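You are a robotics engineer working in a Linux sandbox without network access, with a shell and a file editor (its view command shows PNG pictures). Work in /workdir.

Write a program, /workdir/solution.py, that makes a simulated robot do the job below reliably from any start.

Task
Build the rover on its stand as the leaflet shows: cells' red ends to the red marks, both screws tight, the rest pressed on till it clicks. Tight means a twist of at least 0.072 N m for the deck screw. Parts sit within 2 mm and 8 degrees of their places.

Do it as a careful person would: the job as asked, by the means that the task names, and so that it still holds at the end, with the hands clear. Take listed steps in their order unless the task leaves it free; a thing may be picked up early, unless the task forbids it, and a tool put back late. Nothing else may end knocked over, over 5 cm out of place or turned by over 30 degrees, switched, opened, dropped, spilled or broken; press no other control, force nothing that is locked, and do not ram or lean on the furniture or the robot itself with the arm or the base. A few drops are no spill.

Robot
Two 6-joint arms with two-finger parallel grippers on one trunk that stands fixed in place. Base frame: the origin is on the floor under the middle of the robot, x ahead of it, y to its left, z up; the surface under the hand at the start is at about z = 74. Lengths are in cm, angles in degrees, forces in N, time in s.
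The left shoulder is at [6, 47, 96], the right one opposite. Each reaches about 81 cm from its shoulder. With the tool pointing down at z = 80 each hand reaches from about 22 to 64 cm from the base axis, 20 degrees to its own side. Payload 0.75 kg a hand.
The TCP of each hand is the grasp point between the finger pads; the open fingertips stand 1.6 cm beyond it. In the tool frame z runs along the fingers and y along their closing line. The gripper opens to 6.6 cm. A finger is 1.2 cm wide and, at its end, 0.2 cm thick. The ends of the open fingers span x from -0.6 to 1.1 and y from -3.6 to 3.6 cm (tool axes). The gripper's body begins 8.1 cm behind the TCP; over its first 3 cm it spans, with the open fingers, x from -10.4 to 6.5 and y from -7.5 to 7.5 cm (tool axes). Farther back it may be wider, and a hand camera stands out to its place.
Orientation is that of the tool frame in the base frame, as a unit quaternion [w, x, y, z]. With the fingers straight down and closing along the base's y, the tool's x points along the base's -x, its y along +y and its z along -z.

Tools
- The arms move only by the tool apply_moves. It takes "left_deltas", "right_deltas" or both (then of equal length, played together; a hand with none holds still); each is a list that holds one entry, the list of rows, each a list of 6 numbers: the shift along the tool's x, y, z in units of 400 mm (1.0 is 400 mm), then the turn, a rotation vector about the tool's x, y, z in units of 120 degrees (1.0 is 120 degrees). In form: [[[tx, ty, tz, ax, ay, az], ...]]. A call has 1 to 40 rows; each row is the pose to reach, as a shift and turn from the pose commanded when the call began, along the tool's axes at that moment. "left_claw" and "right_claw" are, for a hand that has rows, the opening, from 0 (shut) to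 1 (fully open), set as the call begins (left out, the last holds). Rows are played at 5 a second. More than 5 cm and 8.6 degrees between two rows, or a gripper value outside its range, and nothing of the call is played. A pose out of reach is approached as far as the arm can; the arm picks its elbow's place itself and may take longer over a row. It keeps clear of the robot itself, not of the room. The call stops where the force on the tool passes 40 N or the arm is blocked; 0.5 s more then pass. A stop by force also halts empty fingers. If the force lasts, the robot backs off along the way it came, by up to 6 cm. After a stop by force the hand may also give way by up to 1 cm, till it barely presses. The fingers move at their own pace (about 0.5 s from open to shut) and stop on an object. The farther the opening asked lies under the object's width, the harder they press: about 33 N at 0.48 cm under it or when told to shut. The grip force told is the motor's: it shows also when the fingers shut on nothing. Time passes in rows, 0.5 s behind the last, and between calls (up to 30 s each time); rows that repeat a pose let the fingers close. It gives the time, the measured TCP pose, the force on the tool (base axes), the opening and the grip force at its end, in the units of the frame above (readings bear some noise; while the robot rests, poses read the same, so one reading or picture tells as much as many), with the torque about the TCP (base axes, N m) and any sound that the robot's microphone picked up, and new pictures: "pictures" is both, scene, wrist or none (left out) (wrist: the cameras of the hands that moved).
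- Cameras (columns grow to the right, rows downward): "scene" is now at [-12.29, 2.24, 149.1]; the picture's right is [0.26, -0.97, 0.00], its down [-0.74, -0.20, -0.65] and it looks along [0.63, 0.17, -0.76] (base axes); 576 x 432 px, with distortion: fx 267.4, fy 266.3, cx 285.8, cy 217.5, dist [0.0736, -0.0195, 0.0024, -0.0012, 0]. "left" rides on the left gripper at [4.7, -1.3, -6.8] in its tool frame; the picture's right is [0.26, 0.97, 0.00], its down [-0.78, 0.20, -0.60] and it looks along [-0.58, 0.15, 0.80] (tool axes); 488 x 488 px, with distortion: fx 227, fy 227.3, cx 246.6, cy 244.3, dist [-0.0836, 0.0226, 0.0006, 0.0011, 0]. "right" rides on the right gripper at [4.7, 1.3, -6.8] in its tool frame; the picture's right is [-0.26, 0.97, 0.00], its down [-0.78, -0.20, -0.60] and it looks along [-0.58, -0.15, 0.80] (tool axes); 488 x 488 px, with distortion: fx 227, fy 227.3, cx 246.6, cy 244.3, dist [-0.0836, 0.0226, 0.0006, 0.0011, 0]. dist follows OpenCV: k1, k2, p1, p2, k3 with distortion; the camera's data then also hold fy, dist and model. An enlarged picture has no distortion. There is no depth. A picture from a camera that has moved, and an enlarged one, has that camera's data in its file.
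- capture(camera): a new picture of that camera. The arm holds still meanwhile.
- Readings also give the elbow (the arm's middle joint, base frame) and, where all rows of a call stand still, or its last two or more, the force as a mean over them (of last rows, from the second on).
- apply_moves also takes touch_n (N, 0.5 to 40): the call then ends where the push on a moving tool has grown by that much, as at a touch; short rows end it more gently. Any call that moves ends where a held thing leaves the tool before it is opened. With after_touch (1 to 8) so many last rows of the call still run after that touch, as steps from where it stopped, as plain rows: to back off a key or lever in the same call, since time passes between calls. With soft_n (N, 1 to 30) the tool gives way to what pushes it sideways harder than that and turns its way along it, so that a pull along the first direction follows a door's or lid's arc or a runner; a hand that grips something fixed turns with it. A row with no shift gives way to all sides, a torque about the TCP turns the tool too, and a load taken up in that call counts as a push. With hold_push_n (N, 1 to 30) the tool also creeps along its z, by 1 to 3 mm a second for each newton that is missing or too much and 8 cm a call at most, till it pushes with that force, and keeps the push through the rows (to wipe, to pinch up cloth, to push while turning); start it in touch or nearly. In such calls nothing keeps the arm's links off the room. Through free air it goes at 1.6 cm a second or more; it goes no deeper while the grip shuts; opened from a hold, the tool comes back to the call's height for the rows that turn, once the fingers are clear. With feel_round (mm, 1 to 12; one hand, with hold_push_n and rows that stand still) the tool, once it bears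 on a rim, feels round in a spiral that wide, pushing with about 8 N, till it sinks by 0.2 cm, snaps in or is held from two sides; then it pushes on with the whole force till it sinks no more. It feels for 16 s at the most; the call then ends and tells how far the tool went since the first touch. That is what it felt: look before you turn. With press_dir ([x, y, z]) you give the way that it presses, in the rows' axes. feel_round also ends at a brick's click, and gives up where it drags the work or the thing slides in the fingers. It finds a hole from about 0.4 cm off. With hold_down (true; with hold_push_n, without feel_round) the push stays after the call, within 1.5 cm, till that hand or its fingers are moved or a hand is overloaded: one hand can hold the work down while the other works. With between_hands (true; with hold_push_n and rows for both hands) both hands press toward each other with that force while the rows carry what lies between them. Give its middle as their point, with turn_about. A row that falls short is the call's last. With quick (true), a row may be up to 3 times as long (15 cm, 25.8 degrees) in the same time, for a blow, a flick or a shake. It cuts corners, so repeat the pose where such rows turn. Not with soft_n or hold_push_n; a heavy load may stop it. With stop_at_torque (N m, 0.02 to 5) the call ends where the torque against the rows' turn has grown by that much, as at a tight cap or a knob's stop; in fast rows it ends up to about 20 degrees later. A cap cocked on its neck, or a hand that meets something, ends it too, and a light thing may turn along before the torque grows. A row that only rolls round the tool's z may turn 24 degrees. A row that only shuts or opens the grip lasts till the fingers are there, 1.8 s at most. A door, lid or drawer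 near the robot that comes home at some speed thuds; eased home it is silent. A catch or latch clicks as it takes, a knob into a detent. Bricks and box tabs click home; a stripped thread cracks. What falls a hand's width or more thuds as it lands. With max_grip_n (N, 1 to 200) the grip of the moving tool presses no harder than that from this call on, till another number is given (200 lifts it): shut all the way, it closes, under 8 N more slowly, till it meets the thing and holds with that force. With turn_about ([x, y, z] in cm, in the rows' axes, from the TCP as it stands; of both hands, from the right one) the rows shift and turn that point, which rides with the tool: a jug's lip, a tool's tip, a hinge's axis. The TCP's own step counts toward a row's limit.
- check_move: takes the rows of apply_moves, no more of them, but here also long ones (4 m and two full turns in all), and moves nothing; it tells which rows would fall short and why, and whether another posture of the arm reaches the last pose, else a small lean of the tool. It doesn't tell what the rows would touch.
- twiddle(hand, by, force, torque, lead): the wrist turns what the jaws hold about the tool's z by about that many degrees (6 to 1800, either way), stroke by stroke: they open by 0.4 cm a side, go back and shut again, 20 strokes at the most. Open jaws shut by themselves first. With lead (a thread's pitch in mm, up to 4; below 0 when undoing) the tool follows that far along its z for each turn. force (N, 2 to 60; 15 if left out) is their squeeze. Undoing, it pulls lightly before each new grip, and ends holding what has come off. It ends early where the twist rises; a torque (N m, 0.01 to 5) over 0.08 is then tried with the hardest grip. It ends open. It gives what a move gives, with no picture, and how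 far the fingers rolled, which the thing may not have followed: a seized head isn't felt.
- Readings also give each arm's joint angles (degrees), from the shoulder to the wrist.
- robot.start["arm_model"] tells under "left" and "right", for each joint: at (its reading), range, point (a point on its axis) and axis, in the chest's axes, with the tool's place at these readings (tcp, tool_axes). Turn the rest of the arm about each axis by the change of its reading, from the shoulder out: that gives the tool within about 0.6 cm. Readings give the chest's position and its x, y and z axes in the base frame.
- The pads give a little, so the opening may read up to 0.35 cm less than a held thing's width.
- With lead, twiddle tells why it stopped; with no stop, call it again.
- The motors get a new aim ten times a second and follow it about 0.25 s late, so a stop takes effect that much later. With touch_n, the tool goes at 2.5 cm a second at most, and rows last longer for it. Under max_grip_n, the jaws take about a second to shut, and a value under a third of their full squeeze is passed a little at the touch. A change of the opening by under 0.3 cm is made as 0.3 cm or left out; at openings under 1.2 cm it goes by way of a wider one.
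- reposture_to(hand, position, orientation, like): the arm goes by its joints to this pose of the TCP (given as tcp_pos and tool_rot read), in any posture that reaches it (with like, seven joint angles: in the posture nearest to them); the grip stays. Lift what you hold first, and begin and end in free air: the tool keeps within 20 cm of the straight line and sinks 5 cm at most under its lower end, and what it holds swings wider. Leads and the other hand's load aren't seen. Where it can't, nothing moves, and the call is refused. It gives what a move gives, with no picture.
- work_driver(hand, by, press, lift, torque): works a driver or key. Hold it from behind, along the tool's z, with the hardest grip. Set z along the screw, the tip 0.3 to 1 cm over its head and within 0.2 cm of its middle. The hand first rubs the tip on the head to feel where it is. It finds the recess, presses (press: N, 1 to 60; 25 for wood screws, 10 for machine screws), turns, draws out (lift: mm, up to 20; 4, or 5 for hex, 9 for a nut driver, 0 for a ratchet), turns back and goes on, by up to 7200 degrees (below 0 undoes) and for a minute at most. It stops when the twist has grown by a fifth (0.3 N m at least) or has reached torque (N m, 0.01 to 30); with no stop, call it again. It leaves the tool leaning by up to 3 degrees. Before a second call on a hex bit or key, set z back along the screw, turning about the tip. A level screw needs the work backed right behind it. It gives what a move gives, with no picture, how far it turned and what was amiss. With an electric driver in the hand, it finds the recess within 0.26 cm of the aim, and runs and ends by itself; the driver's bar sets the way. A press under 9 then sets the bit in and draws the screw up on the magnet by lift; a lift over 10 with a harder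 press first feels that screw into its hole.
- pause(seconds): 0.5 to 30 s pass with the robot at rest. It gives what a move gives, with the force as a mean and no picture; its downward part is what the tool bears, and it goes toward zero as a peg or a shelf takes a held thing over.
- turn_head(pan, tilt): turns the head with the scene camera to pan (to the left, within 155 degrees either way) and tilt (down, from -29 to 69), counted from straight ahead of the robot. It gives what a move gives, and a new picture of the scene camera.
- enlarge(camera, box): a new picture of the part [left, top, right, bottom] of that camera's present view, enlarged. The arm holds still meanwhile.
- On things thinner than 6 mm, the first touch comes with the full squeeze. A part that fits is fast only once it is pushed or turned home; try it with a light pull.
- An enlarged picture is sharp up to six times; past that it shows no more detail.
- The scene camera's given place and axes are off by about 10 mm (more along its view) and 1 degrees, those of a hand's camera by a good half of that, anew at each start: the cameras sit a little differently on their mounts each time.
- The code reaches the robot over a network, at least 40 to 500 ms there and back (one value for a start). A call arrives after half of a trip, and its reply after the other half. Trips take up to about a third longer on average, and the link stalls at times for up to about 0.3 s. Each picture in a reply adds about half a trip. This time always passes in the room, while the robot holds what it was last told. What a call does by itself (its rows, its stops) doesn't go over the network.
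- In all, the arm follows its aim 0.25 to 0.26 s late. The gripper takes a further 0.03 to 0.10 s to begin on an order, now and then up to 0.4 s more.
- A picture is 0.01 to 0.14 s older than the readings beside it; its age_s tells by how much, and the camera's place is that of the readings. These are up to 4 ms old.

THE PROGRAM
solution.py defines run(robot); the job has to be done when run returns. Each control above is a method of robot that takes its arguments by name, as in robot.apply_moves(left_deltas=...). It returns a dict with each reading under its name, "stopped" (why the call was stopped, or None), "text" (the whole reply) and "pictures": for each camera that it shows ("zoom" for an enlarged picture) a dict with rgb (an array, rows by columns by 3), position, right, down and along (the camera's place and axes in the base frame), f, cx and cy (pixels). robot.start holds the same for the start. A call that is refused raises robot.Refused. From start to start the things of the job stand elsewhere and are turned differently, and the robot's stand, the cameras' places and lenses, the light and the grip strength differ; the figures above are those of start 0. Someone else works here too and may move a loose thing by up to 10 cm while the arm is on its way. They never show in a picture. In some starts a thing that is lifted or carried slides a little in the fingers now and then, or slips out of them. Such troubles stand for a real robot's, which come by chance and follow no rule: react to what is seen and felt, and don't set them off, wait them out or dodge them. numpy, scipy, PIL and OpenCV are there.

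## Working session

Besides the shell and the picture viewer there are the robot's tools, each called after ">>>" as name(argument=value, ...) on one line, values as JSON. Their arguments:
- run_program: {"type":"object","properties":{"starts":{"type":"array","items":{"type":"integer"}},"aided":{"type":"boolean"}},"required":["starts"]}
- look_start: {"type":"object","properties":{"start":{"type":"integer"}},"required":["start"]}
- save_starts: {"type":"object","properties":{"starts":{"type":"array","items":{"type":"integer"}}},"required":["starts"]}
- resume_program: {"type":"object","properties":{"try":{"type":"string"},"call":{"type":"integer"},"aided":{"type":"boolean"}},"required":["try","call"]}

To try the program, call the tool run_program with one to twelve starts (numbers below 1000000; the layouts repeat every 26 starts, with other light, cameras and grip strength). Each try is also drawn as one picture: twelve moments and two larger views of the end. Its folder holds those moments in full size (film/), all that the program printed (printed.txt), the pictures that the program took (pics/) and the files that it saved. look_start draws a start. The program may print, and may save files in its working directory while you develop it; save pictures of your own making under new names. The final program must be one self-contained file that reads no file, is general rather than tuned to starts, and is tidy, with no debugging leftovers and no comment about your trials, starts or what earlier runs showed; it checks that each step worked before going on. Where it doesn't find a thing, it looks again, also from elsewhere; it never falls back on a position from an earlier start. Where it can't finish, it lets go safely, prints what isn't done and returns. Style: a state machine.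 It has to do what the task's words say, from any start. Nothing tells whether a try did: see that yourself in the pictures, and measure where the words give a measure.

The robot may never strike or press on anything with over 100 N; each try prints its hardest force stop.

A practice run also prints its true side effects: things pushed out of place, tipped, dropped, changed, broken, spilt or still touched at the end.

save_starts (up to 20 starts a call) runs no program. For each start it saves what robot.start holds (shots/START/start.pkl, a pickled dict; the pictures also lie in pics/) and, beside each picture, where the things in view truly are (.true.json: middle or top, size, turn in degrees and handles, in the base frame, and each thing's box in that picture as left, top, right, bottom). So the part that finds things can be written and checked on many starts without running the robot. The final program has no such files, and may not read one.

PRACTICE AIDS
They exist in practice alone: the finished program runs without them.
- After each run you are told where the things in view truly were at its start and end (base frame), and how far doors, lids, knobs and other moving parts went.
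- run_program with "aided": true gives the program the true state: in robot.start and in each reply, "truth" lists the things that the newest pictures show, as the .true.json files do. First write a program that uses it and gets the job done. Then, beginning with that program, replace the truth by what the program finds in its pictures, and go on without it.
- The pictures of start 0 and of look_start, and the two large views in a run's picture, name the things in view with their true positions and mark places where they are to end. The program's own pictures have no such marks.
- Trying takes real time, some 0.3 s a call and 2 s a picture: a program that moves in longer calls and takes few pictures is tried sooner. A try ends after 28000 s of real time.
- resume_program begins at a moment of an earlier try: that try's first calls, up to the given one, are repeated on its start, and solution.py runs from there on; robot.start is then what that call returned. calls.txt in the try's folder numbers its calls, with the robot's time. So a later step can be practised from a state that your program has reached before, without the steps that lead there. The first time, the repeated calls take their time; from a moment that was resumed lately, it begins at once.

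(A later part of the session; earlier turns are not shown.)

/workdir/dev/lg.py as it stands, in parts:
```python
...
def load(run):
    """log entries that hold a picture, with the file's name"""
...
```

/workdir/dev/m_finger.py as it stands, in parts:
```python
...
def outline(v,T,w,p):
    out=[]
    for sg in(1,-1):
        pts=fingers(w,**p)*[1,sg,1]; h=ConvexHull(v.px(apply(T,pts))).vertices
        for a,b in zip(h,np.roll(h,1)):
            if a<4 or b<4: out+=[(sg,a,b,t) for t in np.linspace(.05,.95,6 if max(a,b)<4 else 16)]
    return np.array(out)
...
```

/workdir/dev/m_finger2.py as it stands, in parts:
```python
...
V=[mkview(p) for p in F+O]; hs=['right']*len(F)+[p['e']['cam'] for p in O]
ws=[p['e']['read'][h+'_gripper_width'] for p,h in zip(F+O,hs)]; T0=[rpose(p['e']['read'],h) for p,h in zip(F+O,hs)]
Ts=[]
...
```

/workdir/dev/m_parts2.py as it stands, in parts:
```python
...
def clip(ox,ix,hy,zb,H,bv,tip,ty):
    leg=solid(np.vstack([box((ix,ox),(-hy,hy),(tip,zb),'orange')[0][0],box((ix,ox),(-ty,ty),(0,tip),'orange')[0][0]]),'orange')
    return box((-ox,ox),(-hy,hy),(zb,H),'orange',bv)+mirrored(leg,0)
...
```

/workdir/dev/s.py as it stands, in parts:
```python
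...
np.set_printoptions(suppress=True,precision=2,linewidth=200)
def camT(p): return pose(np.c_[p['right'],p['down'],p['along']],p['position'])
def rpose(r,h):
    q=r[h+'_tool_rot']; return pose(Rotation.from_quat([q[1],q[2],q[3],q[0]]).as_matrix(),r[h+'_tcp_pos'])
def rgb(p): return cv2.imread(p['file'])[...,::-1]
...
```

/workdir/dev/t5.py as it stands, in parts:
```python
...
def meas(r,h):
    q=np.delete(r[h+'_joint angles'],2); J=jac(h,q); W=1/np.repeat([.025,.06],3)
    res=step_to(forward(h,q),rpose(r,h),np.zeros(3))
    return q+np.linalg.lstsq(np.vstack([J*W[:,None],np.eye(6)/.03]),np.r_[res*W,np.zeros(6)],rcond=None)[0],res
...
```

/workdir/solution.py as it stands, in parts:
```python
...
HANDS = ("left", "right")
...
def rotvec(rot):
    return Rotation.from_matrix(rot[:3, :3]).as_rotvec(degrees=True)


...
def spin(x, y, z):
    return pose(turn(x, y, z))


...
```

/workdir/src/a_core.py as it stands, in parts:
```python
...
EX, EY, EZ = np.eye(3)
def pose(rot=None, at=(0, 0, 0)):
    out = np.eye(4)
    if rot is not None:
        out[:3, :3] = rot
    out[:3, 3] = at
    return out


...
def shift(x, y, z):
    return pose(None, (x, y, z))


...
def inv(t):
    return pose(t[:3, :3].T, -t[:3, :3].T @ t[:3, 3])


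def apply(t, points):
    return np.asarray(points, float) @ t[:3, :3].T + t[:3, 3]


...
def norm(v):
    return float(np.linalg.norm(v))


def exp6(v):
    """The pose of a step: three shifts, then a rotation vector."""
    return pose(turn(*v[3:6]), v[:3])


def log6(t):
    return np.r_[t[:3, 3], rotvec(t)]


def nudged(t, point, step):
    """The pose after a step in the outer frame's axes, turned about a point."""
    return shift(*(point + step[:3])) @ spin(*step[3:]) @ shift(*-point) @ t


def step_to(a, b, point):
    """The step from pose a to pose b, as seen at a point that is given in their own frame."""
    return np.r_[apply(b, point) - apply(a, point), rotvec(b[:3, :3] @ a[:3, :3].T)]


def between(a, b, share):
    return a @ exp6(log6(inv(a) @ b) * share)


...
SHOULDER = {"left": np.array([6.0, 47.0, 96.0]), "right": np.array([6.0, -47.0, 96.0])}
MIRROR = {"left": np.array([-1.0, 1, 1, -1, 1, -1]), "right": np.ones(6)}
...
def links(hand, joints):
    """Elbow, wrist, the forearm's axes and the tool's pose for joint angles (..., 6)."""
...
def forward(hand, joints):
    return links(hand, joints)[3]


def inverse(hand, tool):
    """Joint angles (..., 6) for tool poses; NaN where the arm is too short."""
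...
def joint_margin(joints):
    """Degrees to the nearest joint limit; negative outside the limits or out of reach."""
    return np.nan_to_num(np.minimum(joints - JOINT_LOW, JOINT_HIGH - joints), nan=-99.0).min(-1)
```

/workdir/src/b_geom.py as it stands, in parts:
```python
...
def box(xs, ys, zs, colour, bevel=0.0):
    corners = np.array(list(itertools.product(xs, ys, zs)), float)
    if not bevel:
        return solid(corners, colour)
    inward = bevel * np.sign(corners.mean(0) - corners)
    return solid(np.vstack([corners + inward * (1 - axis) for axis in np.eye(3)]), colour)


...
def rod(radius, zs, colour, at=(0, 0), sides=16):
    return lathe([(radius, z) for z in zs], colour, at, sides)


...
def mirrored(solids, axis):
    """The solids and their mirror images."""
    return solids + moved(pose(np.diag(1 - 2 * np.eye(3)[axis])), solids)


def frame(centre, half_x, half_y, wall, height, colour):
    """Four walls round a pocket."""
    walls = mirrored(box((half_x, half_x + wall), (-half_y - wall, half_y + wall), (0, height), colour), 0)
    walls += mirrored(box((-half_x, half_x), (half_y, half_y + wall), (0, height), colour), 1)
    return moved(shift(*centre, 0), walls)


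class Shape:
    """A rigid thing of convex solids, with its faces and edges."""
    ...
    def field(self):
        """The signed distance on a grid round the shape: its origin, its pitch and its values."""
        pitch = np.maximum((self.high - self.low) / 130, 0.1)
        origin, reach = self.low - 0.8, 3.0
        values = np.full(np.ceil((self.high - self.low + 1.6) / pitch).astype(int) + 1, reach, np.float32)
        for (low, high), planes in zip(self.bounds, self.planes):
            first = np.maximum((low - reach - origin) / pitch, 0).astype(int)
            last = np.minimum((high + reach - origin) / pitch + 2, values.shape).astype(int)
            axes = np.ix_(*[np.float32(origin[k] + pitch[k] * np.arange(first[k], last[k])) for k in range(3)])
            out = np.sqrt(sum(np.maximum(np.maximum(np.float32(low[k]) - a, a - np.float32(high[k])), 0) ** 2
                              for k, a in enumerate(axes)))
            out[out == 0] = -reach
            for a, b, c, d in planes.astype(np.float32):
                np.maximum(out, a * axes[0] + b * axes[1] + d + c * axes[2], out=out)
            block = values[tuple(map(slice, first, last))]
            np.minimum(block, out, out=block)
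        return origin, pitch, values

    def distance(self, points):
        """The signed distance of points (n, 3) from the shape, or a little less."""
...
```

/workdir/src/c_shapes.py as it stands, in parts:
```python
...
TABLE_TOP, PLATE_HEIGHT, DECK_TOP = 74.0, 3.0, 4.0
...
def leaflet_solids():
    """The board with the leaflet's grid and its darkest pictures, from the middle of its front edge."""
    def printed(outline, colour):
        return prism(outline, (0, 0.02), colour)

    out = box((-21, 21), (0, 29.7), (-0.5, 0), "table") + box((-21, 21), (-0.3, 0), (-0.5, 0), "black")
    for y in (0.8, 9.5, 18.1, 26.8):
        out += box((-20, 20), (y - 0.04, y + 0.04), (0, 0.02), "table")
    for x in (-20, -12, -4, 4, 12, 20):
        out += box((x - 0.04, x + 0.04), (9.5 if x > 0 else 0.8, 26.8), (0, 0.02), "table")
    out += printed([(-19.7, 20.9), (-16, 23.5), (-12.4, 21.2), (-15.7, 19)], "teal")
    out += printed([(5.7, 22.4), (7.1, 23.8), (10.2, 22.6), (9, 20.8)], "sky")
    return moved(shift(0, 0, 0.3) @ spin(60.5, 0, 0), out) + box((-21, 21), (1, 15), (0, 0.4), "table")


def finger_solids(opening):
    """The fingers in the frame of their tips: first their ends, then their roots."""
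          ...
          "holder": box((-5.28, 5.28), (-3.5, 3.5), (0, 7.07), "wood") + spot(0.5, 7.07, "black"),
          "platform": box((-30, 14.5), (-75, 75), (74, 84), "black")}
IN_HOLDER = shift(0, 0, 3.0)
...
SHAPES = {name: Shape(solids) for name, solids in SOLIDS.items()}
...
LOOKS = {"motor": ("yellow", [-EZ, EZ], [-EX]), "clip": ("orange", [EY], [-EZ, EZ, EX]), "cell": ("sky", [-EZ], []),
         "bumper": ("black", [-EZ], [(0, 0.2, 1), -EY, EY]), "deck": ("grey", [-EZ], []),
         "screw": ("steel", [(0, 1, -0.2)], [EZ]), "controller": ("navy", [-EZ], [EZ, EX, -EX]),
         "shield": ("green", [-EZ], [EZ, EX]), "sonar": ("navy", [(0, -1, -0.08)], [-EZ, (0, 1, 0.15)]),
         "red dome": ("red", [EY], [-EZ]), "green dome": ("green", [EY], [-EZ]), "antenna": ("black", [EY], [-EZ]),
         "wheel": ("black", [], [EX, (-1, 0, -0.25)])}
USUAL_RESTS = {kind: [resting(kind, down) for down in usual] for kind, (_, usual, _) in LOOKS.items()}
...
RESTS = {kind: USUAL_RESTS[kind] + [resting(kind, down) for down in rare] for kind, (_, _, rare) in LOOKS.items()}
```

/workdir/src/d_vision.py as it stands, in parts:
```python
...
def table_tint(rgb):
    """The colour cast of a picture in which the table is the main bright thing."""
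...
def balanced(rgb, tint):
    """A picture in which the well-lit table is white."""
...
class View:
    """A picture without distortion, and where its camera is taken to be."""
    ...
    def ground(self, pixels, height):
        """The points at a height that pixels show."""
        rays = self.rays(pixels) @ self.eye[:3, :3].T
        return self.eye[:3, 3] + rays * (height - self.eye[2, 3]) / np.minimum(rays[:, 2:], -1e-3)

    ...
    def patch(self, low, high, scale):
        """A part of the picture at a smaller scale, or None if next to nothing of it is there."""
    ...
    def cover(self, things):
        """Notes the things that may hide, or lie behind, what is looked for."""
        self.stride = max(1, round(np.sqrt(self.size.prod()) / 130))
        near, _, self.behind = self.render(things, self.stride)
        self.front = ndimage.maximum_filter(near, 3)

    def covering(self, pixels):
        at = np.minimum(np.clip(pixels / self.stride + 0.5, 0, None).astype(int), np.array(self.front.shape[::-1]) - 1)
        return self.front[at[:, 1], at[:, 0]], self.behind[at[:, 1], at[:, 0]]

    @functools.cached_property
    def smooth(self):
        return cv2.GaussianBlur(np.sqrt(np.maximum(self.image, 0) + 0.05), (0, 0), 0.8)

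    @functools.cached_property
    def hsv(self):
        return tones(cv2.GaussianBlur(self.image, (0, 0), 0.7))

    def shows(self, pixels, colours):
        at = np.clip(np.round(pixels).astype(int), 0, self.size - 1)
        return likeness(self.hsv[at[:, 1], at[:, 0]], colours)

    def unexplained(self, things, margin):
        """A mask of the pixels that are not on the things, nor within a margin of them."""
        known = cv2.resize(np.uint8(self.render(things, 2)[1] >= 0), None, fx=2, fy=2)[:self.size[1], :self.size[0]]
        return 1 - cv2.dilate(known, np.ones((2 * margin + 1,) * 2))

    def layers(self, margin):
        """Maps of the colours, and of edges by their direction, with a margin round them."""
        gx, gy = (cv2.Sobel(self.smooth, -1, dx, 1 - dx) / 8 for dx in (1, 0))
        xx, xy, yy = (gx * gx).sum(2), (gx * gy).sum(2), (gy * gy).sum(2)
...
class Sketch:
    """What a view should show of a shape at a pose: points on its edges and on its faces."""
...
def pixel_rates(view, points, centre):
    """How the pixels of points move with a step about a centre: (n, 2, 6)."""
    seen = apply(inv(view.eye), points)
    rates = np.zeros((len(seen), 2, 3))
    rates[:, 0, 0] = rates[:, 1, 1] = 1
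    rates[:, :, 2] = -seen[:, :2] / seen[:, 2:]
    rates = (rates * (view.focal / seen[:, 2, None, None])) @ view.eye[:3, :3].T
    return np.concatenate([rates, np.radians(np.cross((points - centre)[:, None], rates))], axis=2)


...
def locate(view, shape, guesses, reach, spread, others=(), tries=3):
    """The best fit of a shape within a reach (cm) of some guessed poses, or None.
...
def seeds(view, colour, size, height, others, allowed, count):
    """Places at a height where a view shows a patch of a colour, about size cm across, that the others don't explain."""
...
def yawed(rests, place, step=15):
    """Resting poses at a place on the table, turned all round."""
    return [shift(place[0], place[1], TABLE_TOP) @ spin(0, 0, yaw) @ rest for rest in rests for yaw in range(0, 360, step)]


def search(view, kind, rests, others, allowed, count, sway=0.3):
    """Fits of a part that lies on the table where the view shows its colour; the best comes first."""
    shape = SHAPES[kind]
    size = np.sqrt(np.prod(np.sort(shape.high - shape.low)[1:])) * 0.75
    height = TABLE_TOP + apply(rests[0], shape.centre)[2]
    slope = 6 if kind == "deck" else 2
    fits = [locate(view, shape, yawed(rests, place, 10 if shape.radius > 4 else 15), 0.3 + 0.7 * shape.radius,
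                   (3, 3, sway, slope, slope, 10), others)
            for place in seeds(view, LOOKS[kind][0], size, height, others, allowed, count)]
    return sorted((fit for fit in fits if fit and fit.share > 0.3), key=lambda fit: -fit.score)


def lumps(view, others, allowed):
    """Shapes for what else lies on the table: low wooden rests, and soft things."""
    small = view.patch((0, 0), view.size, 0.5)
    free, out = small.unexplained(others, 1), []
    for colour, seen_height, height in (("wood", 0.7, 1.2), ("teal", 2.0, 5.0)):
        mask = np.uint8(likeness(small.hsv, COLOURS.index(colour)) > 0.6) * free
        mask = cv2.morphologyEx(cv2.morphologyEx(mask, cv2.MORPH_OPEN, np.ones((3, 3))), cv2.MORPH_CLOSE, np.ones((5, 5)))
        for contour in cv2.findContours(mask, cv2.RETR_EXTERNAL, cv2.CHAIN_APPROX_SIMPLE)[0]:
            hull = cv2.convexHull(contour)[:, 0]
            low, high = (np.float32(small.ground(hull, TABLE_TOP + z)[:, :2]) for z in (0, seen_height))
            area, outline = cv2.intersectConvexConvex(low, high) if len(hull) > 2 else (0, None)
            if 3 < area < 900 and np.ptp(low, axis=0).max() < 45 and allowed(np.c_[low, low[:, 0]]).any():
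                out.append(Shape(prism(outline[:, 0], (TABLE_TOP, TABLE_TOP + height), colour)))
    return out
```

View /workdir/v/a.png

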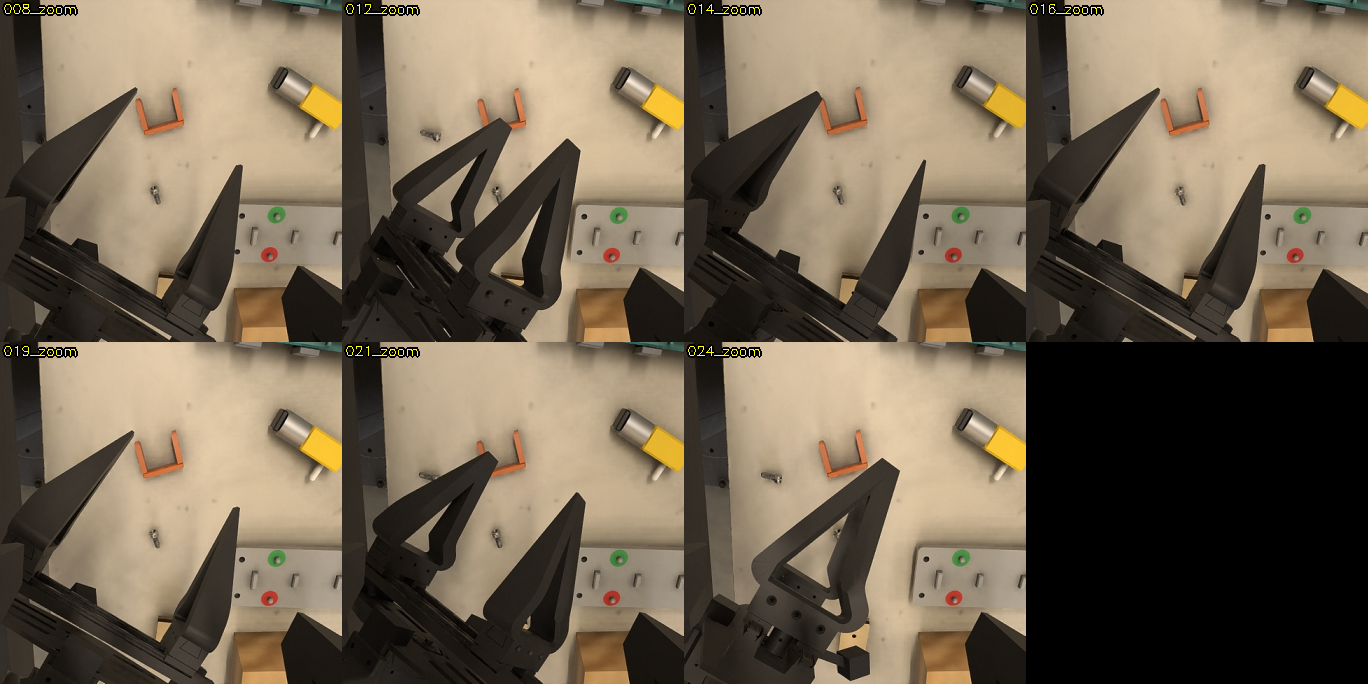

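```bash
cd /workdir; python3 - <<'E'
s=open('src/a_core.py').read()
s+='''

def joint_torques(hand, joints, point, force):
    """The torques (N m) with which the joints give a force (N) at a point of the tool's frame."""
    elbow, wrist, fore, tool = links(hand, joints)
    waist = np.radians(joints[..., 0] * MIRROR[hand][0])
    across = np.stack([-np.sin(waist), np.cos(waist), 0 * waist], -1)
    at = tool[..., :3, :3] @ point + tool[..., :3, 3]
    axes = (EZ, across, across, fore[..., 2], fore[..., 1], tool[..., :3, 2])
    pivots = (SHOULDER[hand], SHOULDER[hand], elbow, wrist, wrist, wrist)
    return np.stack([(a * np.cross(at - p, force)).sum(-1) for a, p in zip(axes, pivots)], -1) * MIRROR[hand] / 100


def rates(function, values, point, indices=None):
    """How a pose, seen at one of its points, steps with each of the values that it depends on."""
    now, out = function(values), np.zeros((6, len(values)))
    for k in range(len(values)) if indices is None else indices:
        out[:, k] = step_to(now, function(values + 0.01 * (np.arange(len(values)) == k)), point) / 0.01
    return out


def path_lengths(poses, shift_unit, turn_unit):
    """The lengths of the steps between poses, counted in the larger of their shifts and turns."""
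    shifts = np.linalg.norm(np.diff(poses[:, :3, 3], axis=0), axis=1)
    cos = (np.einsum("nij,nij->n", poses[1:, :3, :3], poses[:-1, :3, :3]) - 1) / 2
    return np.maximum(shifts / shift_unit, np.degrees(np.arccos(np.clip(cos, -1, 1))) / turn_unit)
'''
s=s.replace('''def between(a, b, share):
    return a @ exp6(log6(inv(a) @ b) * share)
''','''def between(a, b, count):
    """So many poses on the straight way from one pose to another, both included."""
    step = log6(inv(a) @ b)
    return np.array([a @ exp6(step * share) for share in np.linspace(0, 1, count)])
''')
open('src/a_core.py','w').write(s)
E
cat > src/e_arm.py <<'E'


# ---------------------------------------------------------------- cameras and arms

class Trouble(Exception):
    """A step did not work out."""


def camera_pose(picture):
    return pose(np.c_[picture["right"], picture["down"], picture["along"]], picture["position"])


class Camera:
    def __init__(self, robot, name):
        first = robot.start["pictures"][name]
        self.robot, self.name, self.tint = robot, name, table_tint(first["rgb"])
        self.size, self.focal = np.array(first["rgb"].shape[1::-1]), first["f"]
        self.centre, self.bulge = np.array([first["cx"], first["cy"]]), first.get("dist", (0, 0))

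    def enlarged(self, slopes):
        """An enlarged picture that holds the rays (x, y, 1) with these slopes."""
        slopes = np.clip(slopes, -1.3, 1.3)
        r2 = (slopes ** 2).sum(1, keepdims=True)
        pixels = slopes * (1 + self.bulge[0] * r2 + self.bulge[1] * r2 ** 2) * self.focal + self.centre
        low, high = np.clip(pixels.min(0), 0, self.size), np.clip(pixels.max(0), 0, self.size)
        half = self.size / 2 * np.clip(((high - low) / self.size).max(), 1 / 6, 0.96)
        middle = np.clip((low + high) / 2, half, self.size - half)
        window = [int(round(v)) for v in np.r_[middle - half, middle + half]]
        return self.robot.enlarge(camera=self.name, box=window)["pictures"]["zoom"]

    def look(self, eye, points, margin):
        """A view of points, with a margin (cm) round them."""
        seen = apply(inv(eye), points)
        depth = np.maximum(seen[:, 2:], 0.5)
        picture = self.enlarged(np.vstack([(seen[:, :2] + m) / depth for m in (-margin, margin)]))
        return View(balanced(picture["rgb"], self.tint), picture["f"], (picture["cx"] - 0.5, picture["cy"] - 0.5), eye)


FULL_OPENING = 6.6
TIPS = shift(0.2, 0, 1.7)  # the frame of the fingertips in that of the tool
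STIFFNESS = np.radians([43.0, 265, 227, 10, 37, 10])  # N m a degree
HAND_MIDDLE = np.array([0, 0, -10.0])
FAST, SLOW = (4.0, 7.0), (0.5, 2.0)  # cm and degrees a row

# What is learnt about an arm from pictures: where its base stands, the zeros of its joints, how they yield to the
# arm's weight, how the camera sits, what is left over at the present place, and how the load sits in the fingers.
BASE, ZEROS, YIELD, MOUNT, LOCAL, GRIP = (np.arange(6) + 6 * k for k in range(6))
DOUBTS = np.array([(1.2, 1.2, 0.6, 0.6, 0.6, 1.2), (1, 1, 1, 1.5, 1.5, 1.5), (0, 2, 2, 6, 6, 0),
                   (0.4, 0.4, 0.4, 0.6, 0.6, 0.6), (0.15, 0.15, 0.15, 0.4, 0.4, 0.4), (0, 0, 0, 0, 0, 0)])

# How far a motor stops short of its aim: a bias, a band of friction, and the growth of each with the weight's lever.
LAGS = np.array([(0, 0.15, 0, 0), (0, 0.4, -1.0, 0.9), (0, 0.55, 0, 0), (0, 0.3, 0, 0), (0, 0.3, 0, 0), (0, 0.3, 0, 0)])
LAG_DOUBTS = np.array([(0.1, 0.1, 0, 0), (0.3, 0.3, 1, 0.6), (0.3, 0.3, 1, 1), (0.3, 0.2, 6, 2), (0.3, 0.2, 4, 2),
                       (0.3, 0.2, 0, 0)])

HAND_SPHERES = np.array([(0, y, -11.5, 2.1) for y in (-5.8, -2.9, 0, 2.9, 5.8)] + [
    (-0.2, 0, -15, 3.8), (-0.2, 0, -18.5, 3.6), (-5.2, 0, -14, 2.6), (-8.3, 0, -13.2, 2.8), (3.8, 0, -12.5, 2.4),
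    (4.5, -1.3, -9.5, 1.6), (4.5, 1.3, -9.5, 1.6)])


def finger_spheres(opening):
    """Points, and farther back small spheres, that cover the fingers in the frame of their tips."""
    out = [(x, side * (opening / 2 + y), -back, 0) for back in (0, 0.4, 0.9, 1.5, 2.2, 3, 4) for side in (-1, 1)
           for x in np.linspace(-0.5 - 0.365 * back, 0.5 + 0.195 * back, 3 if back < 2 else 4)
           for y in (0.103 * back, 0.143 + 0.448 * back)]
    out += [(x, side * (opening / 2 + 1.7), -back, 1.4) for side in (-1, 1) for back in (5.8, 8) for x in (-1.6, 0.6)]
    return np.array(out)


class Arm:
    """One arm. Its joints are the motors' angles; its poses are those of the true fingertips on the bench."""

    def __init__(self, robot, hand):
        self.robot, self.hand, self.camera = robot, hand, Camera(robot, hand)
        self.state, self.doubt = np.zeros(DOUBTS.size), np.diag(DOUBTS.ravel() ** 2)
        self.lags, self.lag_doubt = LAGS.copy(), np.array([np.diag(row ** 2) for row in LAG_DOUBTS])
        self.joints, self.load, self.seat, self.in_step = None, None, np.eye(4), False
        self.read(robot.start)
        self.aim = self.reading
        self.mount = inv(self.reading @ TIPS) @ camera_pose(robot.start["pictures"][hand])

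    def read(self, reply):
        w, x, y, z = reply[self.hand + "_tool_rot"]
        self.reading = pose(Rotation.from_quat([x, y, z, w]).as_matrix(), reply[self.hand + "_tcp_pos"])
        self.opening = reply[self.hand + "_gripper_width"]
        rough = np.delete(reply[self.hand + "_joint angles"], 2).astype(float)
        weights = 1 / np.repeat([0.012, 0.06], 3)
        slopes = rates(functools.partial(forward, self.hand), rough, np.zeros(3)) * weights[:, None]
        left_over = step_to(forward(self.hand, rough), self.reading, np.zeros(3)) * weights
        joints = rough + np.linalg.solve(slopes.T @ slopes + np.eye(6) / 0.03 ** 2, slopes.T @ left_over)
        if self.joints is not None:
            self.forget(np.exp(-norm(joints - self.joints) / 60))
        self.joints = joints

    def forget(self, kept):
        """What was left over at one place holds less at another."""
        fade = np.ones(len(self.state))
        fade[LOCAL] = kept
        self.state = self.state * fade
        self.doubt = self.doubt * np.outer(fade, fade) + np.diag(DOUBTS.ravel() ** 2 * (1 - fade ** 2))

    def levers(self, joints):
        return joint_torques(self.hand, joints, HAND_MIDDLE, EZ)

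    def bent(self, joints, state):
        return state[ZEROS] + state[YIELD] * self.levers(joints)

    def base(self, state):
        return nudged(np.eye(4), SHOULDER[self.hand], state[BASE])

    def tips(self, joints=None, state=None):
        joints, state = self.joints if joints is None else joints, self.state if state is None else state
        return self.base(state) @ forward(self.hand, joints + self.bent(joints, state)) @ TIPS @ exp6(state[LOCAL])

    def solve(self, tips):
        """The joints for poses of the fingertips; NaN out of reach."""
        true = inverse(self.hand, inv(self.base(self.state)) @ tips @ inv(TIPS @ exp6(self.state[LOCAL])))
        return true - self.bent(true - self.bent(true, self.state), self.state)

    def lens(self, state):
        return self.mount @ exp6(state[MOUNT])

    def eye(self, state=None):
        state = self.state if state is None else state
        return self.tips(None, state) @ self.lens(state)

    def held(self, state=None):
        """The pose of the load in the frame of the fingertips."""
        return nudged(self.seat, np.zeros(3), (self.state if state is None else state)[GRIP])

    def spread(self, predict, point):
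        slopes = rates(predict, self.state, point)
        return slopes @ self.doubt @ slopes.T

    def learn(self, predict, seen, information, point, floor=(0.01, 0.1)):
        """Takes in that a pose, which depends on the state, was seen."""
        slopes = rates(predict, self.state, point)
        noise = np.linalg.inv(information + 1e-4 * np.eye(6)) + np.diag(np.repeat(floor, 3) ** 2)
        gain = np.linalg.solve(slopes @ self.doubt @ slopes.T + noise, slopes @ self.doubt).T
        self.state = self.state + gain @ step_to(predict(self.state), seen, point)
        self.doubt = self.doubt - gain @ slopes @ self.doubt

    def fingers(self):
        """The fingers as (shape, pose) pairs."""
        return [(Shape(solids), self.tips()) for solids in finger_solids(self.opening)]

    def spheres(self, joints, opening=None):
        """Centres (..., n, 3) and radii of spheres that cover the arm and its load."""
        tips, (elbow, wrist) = self.tips(joints), links(self.hand, joints)[:2]
        local = [HAND_SPHERES, finger_spheres(self.opening if opening is None else opening)]
        if self.load:
            points = apply(self.held(), self.load.shape.hull)
            local.append(np.c_[points, np.zeros(len(points))])
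        local = np.vstack(local)
        centres = local[:, :3] @ np.swapaxes(tips[..., :3, :3], -1, -2) + tips[..., None, :3, 3]
        limbs = [wrist + (elbow - wrist) * share for share in np.linspace(0, 1, 7)]
        limbs += [elbow + (SHOULDER[self.hand] - elbow) * share for share in (0.17, 0.34, 0.5)]
        return np.concatenate([centres, np.stack(limbs, -2)], -2), np.r_[local[:, 3], np.full(len(limbs), 4.0)]

    def lag_terms(self, joints, ways):
        levers = abs(self.levers(joints))
        return np.stack([np.ones_like(ways), ways, self.levers(joints), levers * ways], -1)

    def aims(self, joints, ways):
        """The aims that bring the motors to these joints as they turn these ways."""
        return joints + (self.lag_terms(joints, ways) * self.lags).sum(-1)

    def note_lags(self, aim, ways, travel):
        terms = self.lag_terms(self.joints, ways)
        drift = 0.02 ** 2 + 0.1 ** 2 * min(travel / 40, 1.5)
        for k in range(6):
            doubt = self.lag_doubt[k] + drift * np.diag([1, 0.4, 0, 0])
            gain = doubt @ terms[k] / (terms[k] @ doubt @ terms[k] + 0.04 ** 2) * (abs(ways[k]) > 0.9)
            self.lags[k] += gain * (aim[k] - self.joints[k] - self.lags[k] @ terms[k])
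            self.lag_doubt[k] = doubt - np.outer(gain, terms[k] @ doubt)
        self.lags[:, 1] = np.maximum(self.lags[:, 1], 0.03 - self.lags[:, 3] * abs(terms[:, 2]))

    def play(self, aims, opening=None):
        """Sends tool poses as rows. Gives the text of the replies."""
        steps = np.concatenate([self.aim[None], aims])
        parts = np.ceil(path_lengths(steps, 4.9, 8.4) + 1e-6).astype(int)
        aims = np.concatenate([between(a, b, n + 1)[1:] for a, b, n in zip(steps, steps[1:], parts)])
        claw = {} if opening is None else {self.hand + "_claw": float(np.clip(opening / FULL_OPENING, 0, 1))}
        text = ""
        for some in np.array_split(aims, -(-len(aims) // 40)):
            rows = [(log6(inv(self.aim) @ t) / np.repeat([40, 120], 3)).tolist() for t in some]
            reply = self.robot.apply_moves(**{self.hand + "_deltas": [rows]}, **claw)
            self.read(reply)
            self.aim, text = some[-1], text + reply["text"]
            if reply["stopped"]:
                self.aim, self.in_step = self.reading, False
                raise Trouble(f"the {self.hand} arm was stopped: {reply['stopped']}")
        return text

    def paced(self, path, pace):
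        """Joints for the rows along a path, with a gentle start and end."""
        along = np.r_[0, np.cumsum(path_lengths(forward(self.hand, path), *pace) + 1e-9)]
        marks = along[-1] - np.array([0.5, 0.15, 0])
        if marks[0] > 0.6:
            marks = np.r_[np.linspace(0.4, marks[0], int(np.ceil(marks[0] - 0.4)) + 1)[:-1], marks]
        return np.transpose([np.interp(marks[marks > 0], along, column) for column in path.T])

    def follow(self, paths, pace=FAST, opening=None, free=True):
        """Moves along paths of joints, making up for the motors' friction."""
        before = self.joints
        rows = np.vstack([self.paced(path, pace) for path in paths])
        ways = np.tanh(np.diff(np.vstack([before, rows]), axis=0) / 0.004)
        aims = self.aims(np.vstack([before, rows, rows[-1]]), np.vstack([0.7 * ways[0], ways, ways[-1]]))
        text = self.play(forward(self.hand, aims), opening)
        if free:
            steady = ways[-1] * (ways[-3:] * ways[-1] > 0.8).all(0)
            self.note_lags(aims[-1], steady, norm(self.joints - before))
        return text

    def line(self, goal, start=None):
        """The joints on the straight way of the fingertips to a pose."""
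        start = self.tips() if start is None else start
        path = self.solve(between(start, goal, int(path_lengths(np.array([start, goal]), 0.5, 2)[0]) + 3))
        if joint_margin(path).min() < -3:
            raise Trouble(f"the {self.hand} arm can't reach")
        return path

    def slide(self, goal, pace=SLOW, **options):
        return self.follow([self.line(goal)], pace, **options)

    def settle(self, goal, within=(0.03, 0.2)):
        """Brings the fingertips to a pose close by, until the motors read it."""
        for _ in range(6):
            if path_lengths(np.array([self.tips(), goal]), *within)[0] < 1:
                break
            self.slide(goal)

    def set_opening(self, opening):
        self.play(np.array([self.aim] * 4), opening)

    def renew_aim(self):
        """Gives the arm an aim that is known outright; the hand has to be in free air."""
        aim = forward(self.hand, self.aims(self.joints, np.zeros(6)))
        x, y, z, w = Rotation.from_matrix(aim[:3, :3]).as_quat().tolist()
        self.read(self.robot.reposture_to(hand=self.hand, position=aim[:3, 3].tolist(), orientation=[w, x, y, z],
                                          like=np.insert(self.joints, 2, 0).tolist()))
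        self.aim, self.in_step = aim, True
E
python3 - <<'E'
s=open('/workdir/src/b_geom.py').read()
s=s.replace('''    @functools.cached_property
    def field(self):''','''    @functools.cached_property
    def hull(self):
        """A few dozen points that are spread over the shape's edges."""
        a, b = self.points[self.ends[:, 0]], self.points[self.ends[:, 1]]
        points = np.vstack([a + (b - a) * share for share in np.linspace(0, 1, 9)])
        chosen, far = [], np.linalg.norm(points - self.centre, axis=1)
        for _ in range(48):
            chosen.append(points[far.argmax()])
            far = np.minimum(far, np.linalg.norm(points - chosen[-1], axis=1))
        return np.array(chosen)

    @functools.cached_property
    def field(self):''')
open('/workdir/src/b_geom.py','w').write(s)
s=open('/workdir/src/c_shapes.py').read()
s=s.replace('''"platform": box((-30, 14.5), (-75, 75), (74, 84), "black")}''','''"platform": box((-30, 14.5), (-75, 75), (74, 84), "black") + mirrored(rod(7, (84, 95), "black", (6, 47)), 1)}''')
open('/workdir/src/c_shapes.py','w').write(s)
s=open('/workdir/src/d_vision.py').read()
s=s.replace("    rates = np.zeros((len(seen), 2, 3))\n    rates[:, 0, 0] = rates[:, 1, 1] = 1\n    rates[:, :, 2] = -seen[:, :2] / seen[:, 2:]\n    rates = (rates * (view.focal / seen[:, 2, None, None])) @ view.eye[:3, :3].T\n    return np.concatenate([rates, np.radians(np.cross((points - centre)[:, None], rates))], axis=2)",
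"    out = np.zeros((len(seen), 2, 3))\n    out[:, 0, 0] = out[:, 1, 1] = 1\n    out[:, :, 2] = -seen[:, :2] / seen[:, 2:]\n    out = (out * (view.focal / seen[:, 2, None, None])) @ view.eye[:3, :3].T\n    return np.concatenate([out, np.radians(np.cross((points - centre)[:, None], out))], axis=2)")
import re
s=re.sub(r'(?<![_\w])rates\b','slopes',s)
open('/workdir/src/d_vision.py','w').write(s)
E
grep -n "slopes" src/d_vision.py
```

```text
241:            slopes = np.einsum("nk,nkj->nj", sketch.normal, pixel_rates(view, points, centre))
244:                weight = clear / (1 + ((offset - slopes @ step) / width) ** 2) ** 2 * 3 / radius
245:                information = slopes.T @ (slopes * weight[:, None])
246:                step = np.linalg.solve(information + prior, slopes.T @ (weight * offset) + pull)
248:            if np.std(slopes @ step) < 0.06:
251:    on_edges = np.average(np.sqrt(clear) * np.exp(-((offset - slopes @ step) / 1.2) ** 2), weights=counts)
284:        slopes = pixel_rates(coarse, centre[None], centre)[0]
285:        t = nudged(guesses[k], centre, spread @ slopes.T @ np.linalg.solve(slopes @ spread @ slopes.T, slides[k][1]))
```

```bash
cd /workdir; python3 - <<'E'
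s=open('/workdir/src/b_geom.py').read()
s=s.replace("origin, reach = self.low - 0.8, 3.0","origin, reach = self.low - 0.8, 3.0 if self.radius < 10 else 8.0")
open('/workdir/src/b_geom.py','w').write(s)
s=open('/workdir/src/c_shapes.py').read()
s=s.replace('''"platform": box((-30, 14.5), (-75, 75), (74, 84), "black") + mirrored(rod(7, (84, 95), "black", (6, 47)), 1)}''','''"platform": box((-30, 14.5), (-75, 75), (74, 84), "black"), "turret": rod(7, (-12, -1), "black")}''')
s+='''KIT = {"deck": 1, "wheel": 2, "motor": 2, "cell": 2, "controller": 1, "sonar": 1, "shield": 1, "clip": 2, "red dome": 1,
       "green dome": 1, "bumper": 1, "antenna": 1, "screw": 2}
'''
open('/workdir/src/c_shapes.py','w').write(s)
s=open('/workdir/src/d_vision.py').read()
a=s.index("def search(view"); b=s.index("def lumps(")
s=s[:a]+'''def search(view, kind, rests, others, allowed, count, sway=0.3):
    """Yields fits of a part that lies on the table where the view shows its colour."""
    shape = SHAPES[kind]
    size = np.sqrt(np.prod(np.sort(shape.high - shape.low)[1:])) * 0.75
    height = TABLE_TOP + apply(rests[0], shape.centre)[2]
    slope = 6 if kind == "deck" else 2
    for place in seeds(view, LOOKS[kind][0], size, height, others, allowed, count):
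        fit = locate(view, shape, yawed(rests, place, 10 if shape.radius > 4 else 15), 0.3 + 0.7 * shape.radius,
                     (3, 3, sway, slope, slope, 10), others)
        if fit and fit.share > 0.3:
            yield fit


def table_outline(view, point):
    """The outline of the plain bright top round a point."""
    small = view.patch((0, 0), view.size, 0.5)
    value = cv2.GaussianBlur(small.hsv[..., 2], (0, 0), 1.0)
    plain = (np.hypot(*np.gradient(value)) < 0.02) & (value > 0.55) & (small.hsv[..., 1] < 0.15)
    labels = ndimage.label(cv2.morphologyEx(np.uint8(plain), cv2.MORPH_OPEN, np.ones((5, 5))))[0]
    rows, columns = np.nonzero(labels)
    places = small.ground(np.c_[columns, rows], TABLE_TOP)[:, :2]
    near = np.linalg.norm(places - point[:2], axis=1) < 20
    on_top = (labels[rows, columns] == np.bincount(labels[rows, columns][near]).argmax()) & (places[:, 0] < 85)
    return ConvexHull(places[on_top]).equations


'''+s[b:]
s=s.replace("def lumps(view, others, allowed):\n    \"\"\"Shapes for","def lumps(view, others, allowed):\n    \"\"\"Shapes for")
open('/workdir/src/d_vision.py','w').write(s)
E
cat > src/f_bench.py <<'E'


# ---------------------------------------------------------------- the bench

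class Thing:
    def __init__(self, kind, t, shape=None):
        self.kind, self.pose, self.shape = kind, t, shape or SHAPES[kind]

    @property
    def centre(self):
        return apply(self.pose, self.shape.centre)

    @property
    def points(self):
        return apply(self.pose, self.shape.hull)


def drawn(things):
    return [(thing.shape, thing.pose) for thing in things]


def gaps(things, centres, radii=0.0, most=3.0):
    """How far spheres (..., 3) are from the nearest of the things."""
    flat, radii = centres.reshape(-1, 3), np.broadcast_to(radii, centres.shape[:-1]).ravel()
    out = np.full(len(flat), most)
    for thing in things:
        points = apply(thing.pose, thing.shape.points)
        near = np.arange(len(flat))
        for axis, low, high in zip(range(3), points.min(0), points.max(0)):
            near = near[abs(flat[near, axis] - (low + high) / 2) < (high - low) / 2 + radii[near] + out[near]]
        if len(near):
            out[near] = np.minimum(out[near], thing.shape.distance(apply(inv(thing.pose), flat[near])) - radii[near])
    return out.reshape(centres.shape[:-1])


def sweep(hand, start, goal):
    """The joints on a way between two postures: straight for the tool if the arm can do that."""
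    joints = np.linspace(start, goal, int(abs(goal - start) @ [0.6, 0.6, 0.4, 0.25, 0.25, 0.15]) + 3)
    tools = forward(hand, joints)
    tools[:, :3, 3] = np.linspace(tools[0, :3, 3], tools[-1, :3, 3], len(tools))
    straight = inverse(hand, tools)
    least = min(0, joint_margin(start), joint_margin(goal)) - 0.01
    return straight if joint_margin(straight).min() > least and abs(np.diff(straight, axis=0)).max() < 6 else joints


class Bench:
    """What is known about the things on the bench, and how the arms get round them."""

    def __init__(self, robot):
        self.robot, self.scene, self.eye = robot, Camera(robot, "scene"), None
        self.arms = [Arm(robot, hand) for hand in HANDS]
        self.fixtures = [Thing("platform", np.eye(4))] + [Thing("turret", shift(*SHOULDER[hand])) for hand in HANDS]
        self.loose, self.fitted, self.outline, self.holder, self.driver = [], [], None, None, None
        self.random = np.random.default_rng(0)

    @property
    def rover(self):
        return self.fitted[0].pose

    def things(self, without=()):
        return [thing for thing in self.fixtures + self.fitted + self.loose if thing not in without]

    def inside(self, places):
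        """How far places are from the table's edge."""
        return -(places[..., :2] @ self.outline[:, :2].T + self.outline[:, 2]).max(-1)

    def allowed(self, places):
        ahead = (places[:, 0] > 17) & (places[:, 0] < 80) & (abs(places[:, 1]) < 70)
        return ahead if self.outline is None else ahead & (self.inside(places) > -1)

    def overview(self):
        """One large view of the bench, put together from enlarged pictures of the scene camera."""
        focal, centre, image = 1200.0, np.array([1020.0, 620.0]), np.zeros((1000, 2040, 3), np.float32)
        for left, top in itertools.product(range(0, 2040, 510), range(0, 1000, 334)):
            tile = image[top:top + 334, left:left + 510]
            slopes = (np.dstack(np.meshgrid(*map(np.arange, tile.shape[1::-1]))) + [left, top] - centre) / focal
            picture = self.scene.enlarged(np.array([slopes[y, x] + 0.02 * np.array([2 * x + 1, 2 * y + 1]) * -1
                                                    for x in (0, -1) for y in (0, -1)]))
            source = np.float32(slopes * picture["f"] + [picture["cx"] - 0.5, picture["cy"] - 0.5])
            tile[:] = cv2.remap(picture["rgb"], source, None, cv2.INTER_CUBIC, borderMode=cv2.BORDER_REPLICATE)
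        view = View(image, focal, centre, camera_pose(picture) if self.eye is None else self.eye)
        (left, top), (right, bottom) = view.pixels([(62, 30, TABLE_TOP), (32, -15, TABLE_TOP)]).astype(int)
        middle = image[top:bottom, left:right]
        self.scene.tint = table_tint(middle)
        view.image = image * np.float32(balanced(middle, self.scene.tint).mean((0, 1)) / middle.mean((0, 1)))
        return view

    def best_of(self, view, kind, guess_lists, reach, spread, least):
        fits = [locate(view, SHAPES[kind], guesses, reach, spread, drawn(self.things())) for guesses in guess_lists]
        best = max(filter(None, fits), key=lambda fit: fit.score, default=None)
        if not best or best.score < least:
            raise Trouble(f"the {kind} is not in sight")
        return best.pose

    def find_station(self, view):
        """Finds the chassis, levels the view by it, and finds the things that stay where they are."""
        del self.fixtures[3:], self.fitted[:]
        height = TABLE_TOP + PLATE_HEIGHT
        places = seeds(view, "teal", 9, height, drawn(self.things()), self.allowed, 4)
        seen = self.best_of(view, "chassis", [
            [shift(*place + (view.eye[:3, 3] - place) * nearer) @ spin(0, 0, yaw) for yaw in range(-110, -69, 5)
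             for nearer in (-0.03, 0, 0.03)] for place in places], 5, (3, 3, 3, 1, 1, 3), 0.6)
        place = view.ground(view.pixels(seen[None, :3, 3]), height)[0]
        rover = shift(*place) @ spin(0, 0, rotvec(seen)[2])
        self.eye = view.eye = rover @ inv(seen) @ view.eye
        self.outline = table_outline(view, place)
        self.fitted.append(Thing("chassis", rover))
        self.fixtures.append(Thing("stand", rover))
        self.fixtures.append(Thing("leaflet", self.best_of(view, "leaflet", [
            [rover @ shift(x, y, -PLATE_HEIGHT) @ spin(0, 0, yaw) for yaw in range(-28, 29, 4)]
            for x in (-9, 0, 9) for y in (19, 28)], 7, (3, 3, 0.3, 0.5, 0.5, 3), 0.1)))
        places = seeds(view, "red", 7, TABLE_TOP + 18, drawn(self.things()), lambda p: p[:, 0] < 80, 3)
        holder = self.best_of(view, "driver in holder", [yawed([np.eye(4)], place, 8) for place in places],
                              4, (3, 3, 0.3, 0.5, 0.5, 10), 0.5)
        self.holder, self.driver = Thing("holder", holder), Thing("driver", holder @ IN_HOLDER)
        self.fixtures += [self.holder, self.driver]

    def find_parts(self, view, kind, count, rests, least, sway=0.3, hiding=()):
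        """Adds up to so many parts of a kind that a view shows and that are not known yet."""
        fits, found = [], []
        for fit in search(view, kind, rests, drawn(self.things()) + list(hiding), self.allowed, count + 9, sway):
            part = Thing(kind, fit.pose)
            solid_things = [thing for thing in self.things() if thing.kind != "lump" or kind == "screw"]
            if fit.score > least and gaps(solid_things, part.points).min() > (0.2 if kind == "screw" else -0.5):
                fits.append((fit.score, part))
                found = []
                for score, other in sorted(fits, key=lambda pair: -pair[0]):
                    if all(norm(other.centre - rival.centre) > 1 for _, rival in found):
                        found.append((score, other))
                if sum(score > 0.8 for score, _ in found) >= count:
                    break
        self.loose += [part for _, part in found[:count]]
        return [part for _, part in found[:count]]

    def missing(self, kind):
        return KIT[kind] - sum(thing.kind == kind for thing in self.things() + [arm.load for arm in self.arms if arm.load])

    def survey(self, view):
        """Finds the loose parts afresh."""
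        self.loose = []
        self.fixtures = [thing for thing in self.fixtures if thing.kind != "lump"]
        for rests, least in ((USUAL_RESTS, 0.6), (RESTS, 0.52)):
            for kind in KIT:
                if kind == "bumper" and rests is USUAL_RESTS:
                    self.fixtures += [Thing("lump", np.eye(4), shape)
                                      for shape in lumps(view, drawn(self.things()), self.allowed)]
                if self.missing(kind) > 0:
                    self.find_parts(view, kind, self.missing(kind), rests[kind], least)

    def room(self, arm, joints, opening=None, without=()):
        """The least distance of an arm, at joints (..., 6), from the table, the things and the other arm."""
        centres, radii = arm.spheres(joints, opening)
        out = np.minimum(gaps(self.things(without), centres, radii), centres[..., 2] - radii - TABLE_TOP)
        other = self.arms[arm is self.arms[0]]
        if not other.parked:
            others, sizes = other.spheres(other.joints)
            apart = np.linalg.norm(centres[..., radii > 0, None, :] - others[sizes > 0], axis=-1) - sizes[sizes > 0]
            out[..., radii > 0] = np.minimum(out[..., radii > 0], apart.min(-1) - radii[radii > 0] - 3)
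        return out.min(-1)

    def route(self, arm, goal, opening=None):
        """Paths that lead an arm to a posture, clear of everything; a load is kept low and over the table."""
        ends = np.array([arm.joints, goal])
        end_room, end_places = self.room(arm, ends, opening), arm.tips(ends)[:, :3, 3]

        def spare(joints, wanted):
            away = np.linalg.norm(arm.tips(joints)[:, None, :3, 3] - end_places, axis=2)
            return self.room(arm, joints, opening) - np.minimum(wanted, (end_room - 0.15 + 0.15 * away).min(1))

        lifted = [arm.solve(shift(0, 0, up) @ tips) for tips in arm.tips(ends) for up in (2, 5, 10)]
        leaning = [q - (0, lean, 0, 0, 0, 0) for q in np.linspace(*ends, 5) for lean in (3, 7, 13, 21, 32)]
        stray = ends[0] + self.random.random((60, 6)) * (goal - ends[0]) + self.random.normal(
            (0, -12, 0, 0, 0, 0), (10, 12, 15, 25, 20, 25), (60, 6))
        ways = np.vstack([lifted, leaning, stray])
        ways = ways[joint_margin(ways) > 2]
        for wanted in (2.0, 1.0, 0.3):
            nodes = np.vstack([ends, ways[spare(ways, wanted) > 0]])
            places = arm.tips(nodes)[:, :3, 3]
            costs = np.linalg.norm(places[:, None] - places, axis=2) + 0.1 * abs(nodes[:, None] - nodes).sum(2) + 2
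            if arm.load:
                costs[:, 2:] += np.maximum(places[2:, 2] - end_places[:, 2].max(), 0) + 20 * (self.inside(places[2:]) < 3)
            queue, reached = [(0.0, 0.0, [0])], {}
            for _ in range(400):
                while queue and queue[0][2][-1] in reached:
                    heapq.heappop(queue)
                if not queue:
                    break
                _, spent, trail = heapq.heappop(queue)
                last = trail[-1]
                path = sweep(arm.hand, nodes[trail[-2]], nodes[last]) if last else None
                if last and spare(path, wanted).min() < 0:
                    continue
                reached[last] = path
                if last == 1:
                    return [reached[k] for k in trail[1:]]
                for k in set(range(len(nodes))) - set(reached):
                    heapq.heappush(queue, (spent + costs[last, k] + costs[k, 1], spent + costs[last, k], trail + [k]))
        raise Trouble(f"there is no free way for the {arm.hand} arm")

    def go(self, arm, joints, opening=None):
        widest = arm.opening if opening is None else max(opening, arm.opening)
        paths = self.route(arm, joints, widest)
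        arm.parked = False
        arm.follow(paths, opening=opening)

    def park(self, arm):
        """Takes an arm out of the way and out of the scene camera's sight."""
        rest = inverse(arm.hand, shift(32, SHOULDER[arm.hand][1] * 50 / 47, 112) @ spin(0, 180, 0))
        if not arm.parked:
            arm.follow(self.route(arm, rest) if self.fitted else [sweep(arm.hand, arm.joints, rest)])
        if not arm.in_step:
            arm.renew_aim()
        arm.parked = True

    def viewpoints(self, arm, point, distances, tilts=(0, 20, 40, 55)):
        """Free postures in which the fingers point at a place from some way off."""
        turns = [spin(0, 0, way) @ spin(0, 180 - tilt, 0) @ spin(0, 0, roll) for tilt in tilts
                 for way in range(0, 360 if tilt else 1, 30) for roll in range(0, 360, 30)]
        joints = arm.solve(np.array([shift(*point) @ t @ shift(0, 0, -d) for t in turns for d in distances]))
        joints = joints[(joint_margin(joints) > 8) & (joints[:, 2] > 30)]
        return joints[self.room(arm, joints) > 2.5]
E
sed -i 's/self.joints, self.load, self.seat, self.in_step = None, None, np.eye(4), False/self.joints, self.load, self.seat, self.in_step, self.parked = None, None, np.eye(4), False, False/' src/e_arm.py
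cat > dev/hook.py <<'E'
# ---- development only
import pickle,time,os,traceback
np.set_printoptions(suppress=True,precision=2,linewidth=200)
LOG=[]
def show(v,g=.8): return np.ascontiguousarray((np.clip(v.image/1.15,0,1)**g*255).astype(np.uint8)[...,::-1])
def draw(im,v,shape,t,k=1,col=(255,0,255),others=()):
    v.cover(others); s=Sketch(v,shape,t,600)
    for u in (s.at+.5)*k-.5: cv2.circle(im,tuple(np.round(u*8).astype(int)),4,col,-1,cv2.LINE_AA,3)
    return im
def keep(v): return dict(image=v.image.astype(np.float16),focal=v.focal,centre=v.centre,eye=v.eye.copy())
_note=Arm.note_lags
def note_lags(self,aim,ways,travel):
    LOG.append(dict(tag='lag',hand=self.hand,aim=aim,q=self.joints,ways=ways,travel=travel,pred=self.aims(self.joints,ways))); _note(self,aim,ways,travel)
Arm.note_lags=note_lags
E
cat > dev/e5.py <<'E'
def run(robot):
    t0=time.time(); b=Bench(robot)
    try:
        for a in b.arms: b.park(a)
        robot.turn_head(pan=0,tilt=52)
        v=b.overview(); pickle.dump(keep(v),open('mosaic.pkl','wb'))
        b.find_station(v); b.survey(v)
        print('missing',{k:b.missing(k) for k in KIT if b.missing(k)},round(time.time()-t0))
        rng=np.random.default_rng(1); R=b.rover; sh=SHAPES['chassis']; LOG.append(dict(tag='rover',R=R))
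        for a in b.arms:
            for o in (6.6,3.5):
                a.set_opening(o); F=Shape(finger_solids(a.opening)[0]); w=a.camera.look(a.eye(),apply(a.tips(),F.points),.8)
                f=locate(w,F,[a.tips()],1.,a.spread(lambda s:a.eye()@inv(a.lens(s)),F.centre)+np.diag([.01]*3+[.1]*3),a.fingers()[1:])
                LOG.append(dict(tag='finger',hand=a.hand,o=a.opening,rel=inv(w.eye)@f.pose,score=f.score,mount=a.mount))
                E=a.eye(); a.learn(lambda s:E@inv(a.lens(s)),f.pose,f.information,F.centre)
            a.set_opening(6.6)
            sc=[]
            for k in range(13):
                c=apply(R,[rng.uniform(-4,4),rng.uniform(-5,5),0]); Q=b.viewpoints(a,c,(8,11) if k<10 else (12,18))
                if not len(Q): Q=b.viewpoints(a,c,(14,18))
                if not len(Q): continue
                q=Q[rng.integers(len(Q))]; b.go(a,q); e1=step_to(a.tips(),a.tips(q),np.zeros(3)); a.settle(a.tips(q)); e2=step_to(a.tips(),a.tips(q),np.zeros(3))
                LOG.append(dict(tag='settle',e1=e1,e2=e2))
                E=a.eye(); pred=lambda s:E@inv(a.eye(s))@R; S=a.spread(pred,sh.centre)*2+np.diag([.04]*3+[.3]*3); r=2*np.sqrt(np.trace(S[:3,:3]))
                w=a.camera.look(E,apply(R,sh.hull),min(r,3)); fs=[]
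                for d in ([np.zeros(6)]+list(rng.multivariate_normal(np.zeros(6),S/2,3))):
                    f=locate(w,sh,[nudged(R,apply(R,sh.centre),d)],min(r,5),S,a.fingers()+[(SHAPES['stand'],R)][:0])
                    if f: fs.append(f)
                    if f and f.score>.85: break
                if not fs: continue
                f=max(fs,key=lambda f:f.score); sc.append(round(f.score,2))
                LOG.append(dict(tag='view',hand=a.hand,q=a.joints,rel=inv(E)@f.pose,score=f.score,info=f.information,E=E,mount=a.mount,err=step_to(R,f.pose,sh.centre),aim=inverse(a.hand,a.aim)))
                if k<3: pickle.dump(keep(w)|dict(T=f.pose,tips=a.tips()),open(f'w_{a.hand}{k}.pkl','wb'))
                if f.score>.7: a.learn(pred,f.pose,f.information,sh.centre)
            print(a.hand,sc); b.park(a)
    except Exception: traceback.print_exc()
    pickle.dump(LOG,open('log.pkl','wb')); print('wall',round(time.time()-t0))
E
cat > dev/mk.sh <<'E'
#!/bin/bash
# mk.sh [dev files...] -> solution.py
cd /workdir; cat src/*.py $(for f in "$@"; do echo dev/$f.py; done) > solution.py; python3 -c "import ast;ast.parse(open('solution.py').read())" && wc -l solution.py
E
chmod +x dev/mk.sh; dev/mk.sh hook e5
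```

```text
1382 solution.py
```

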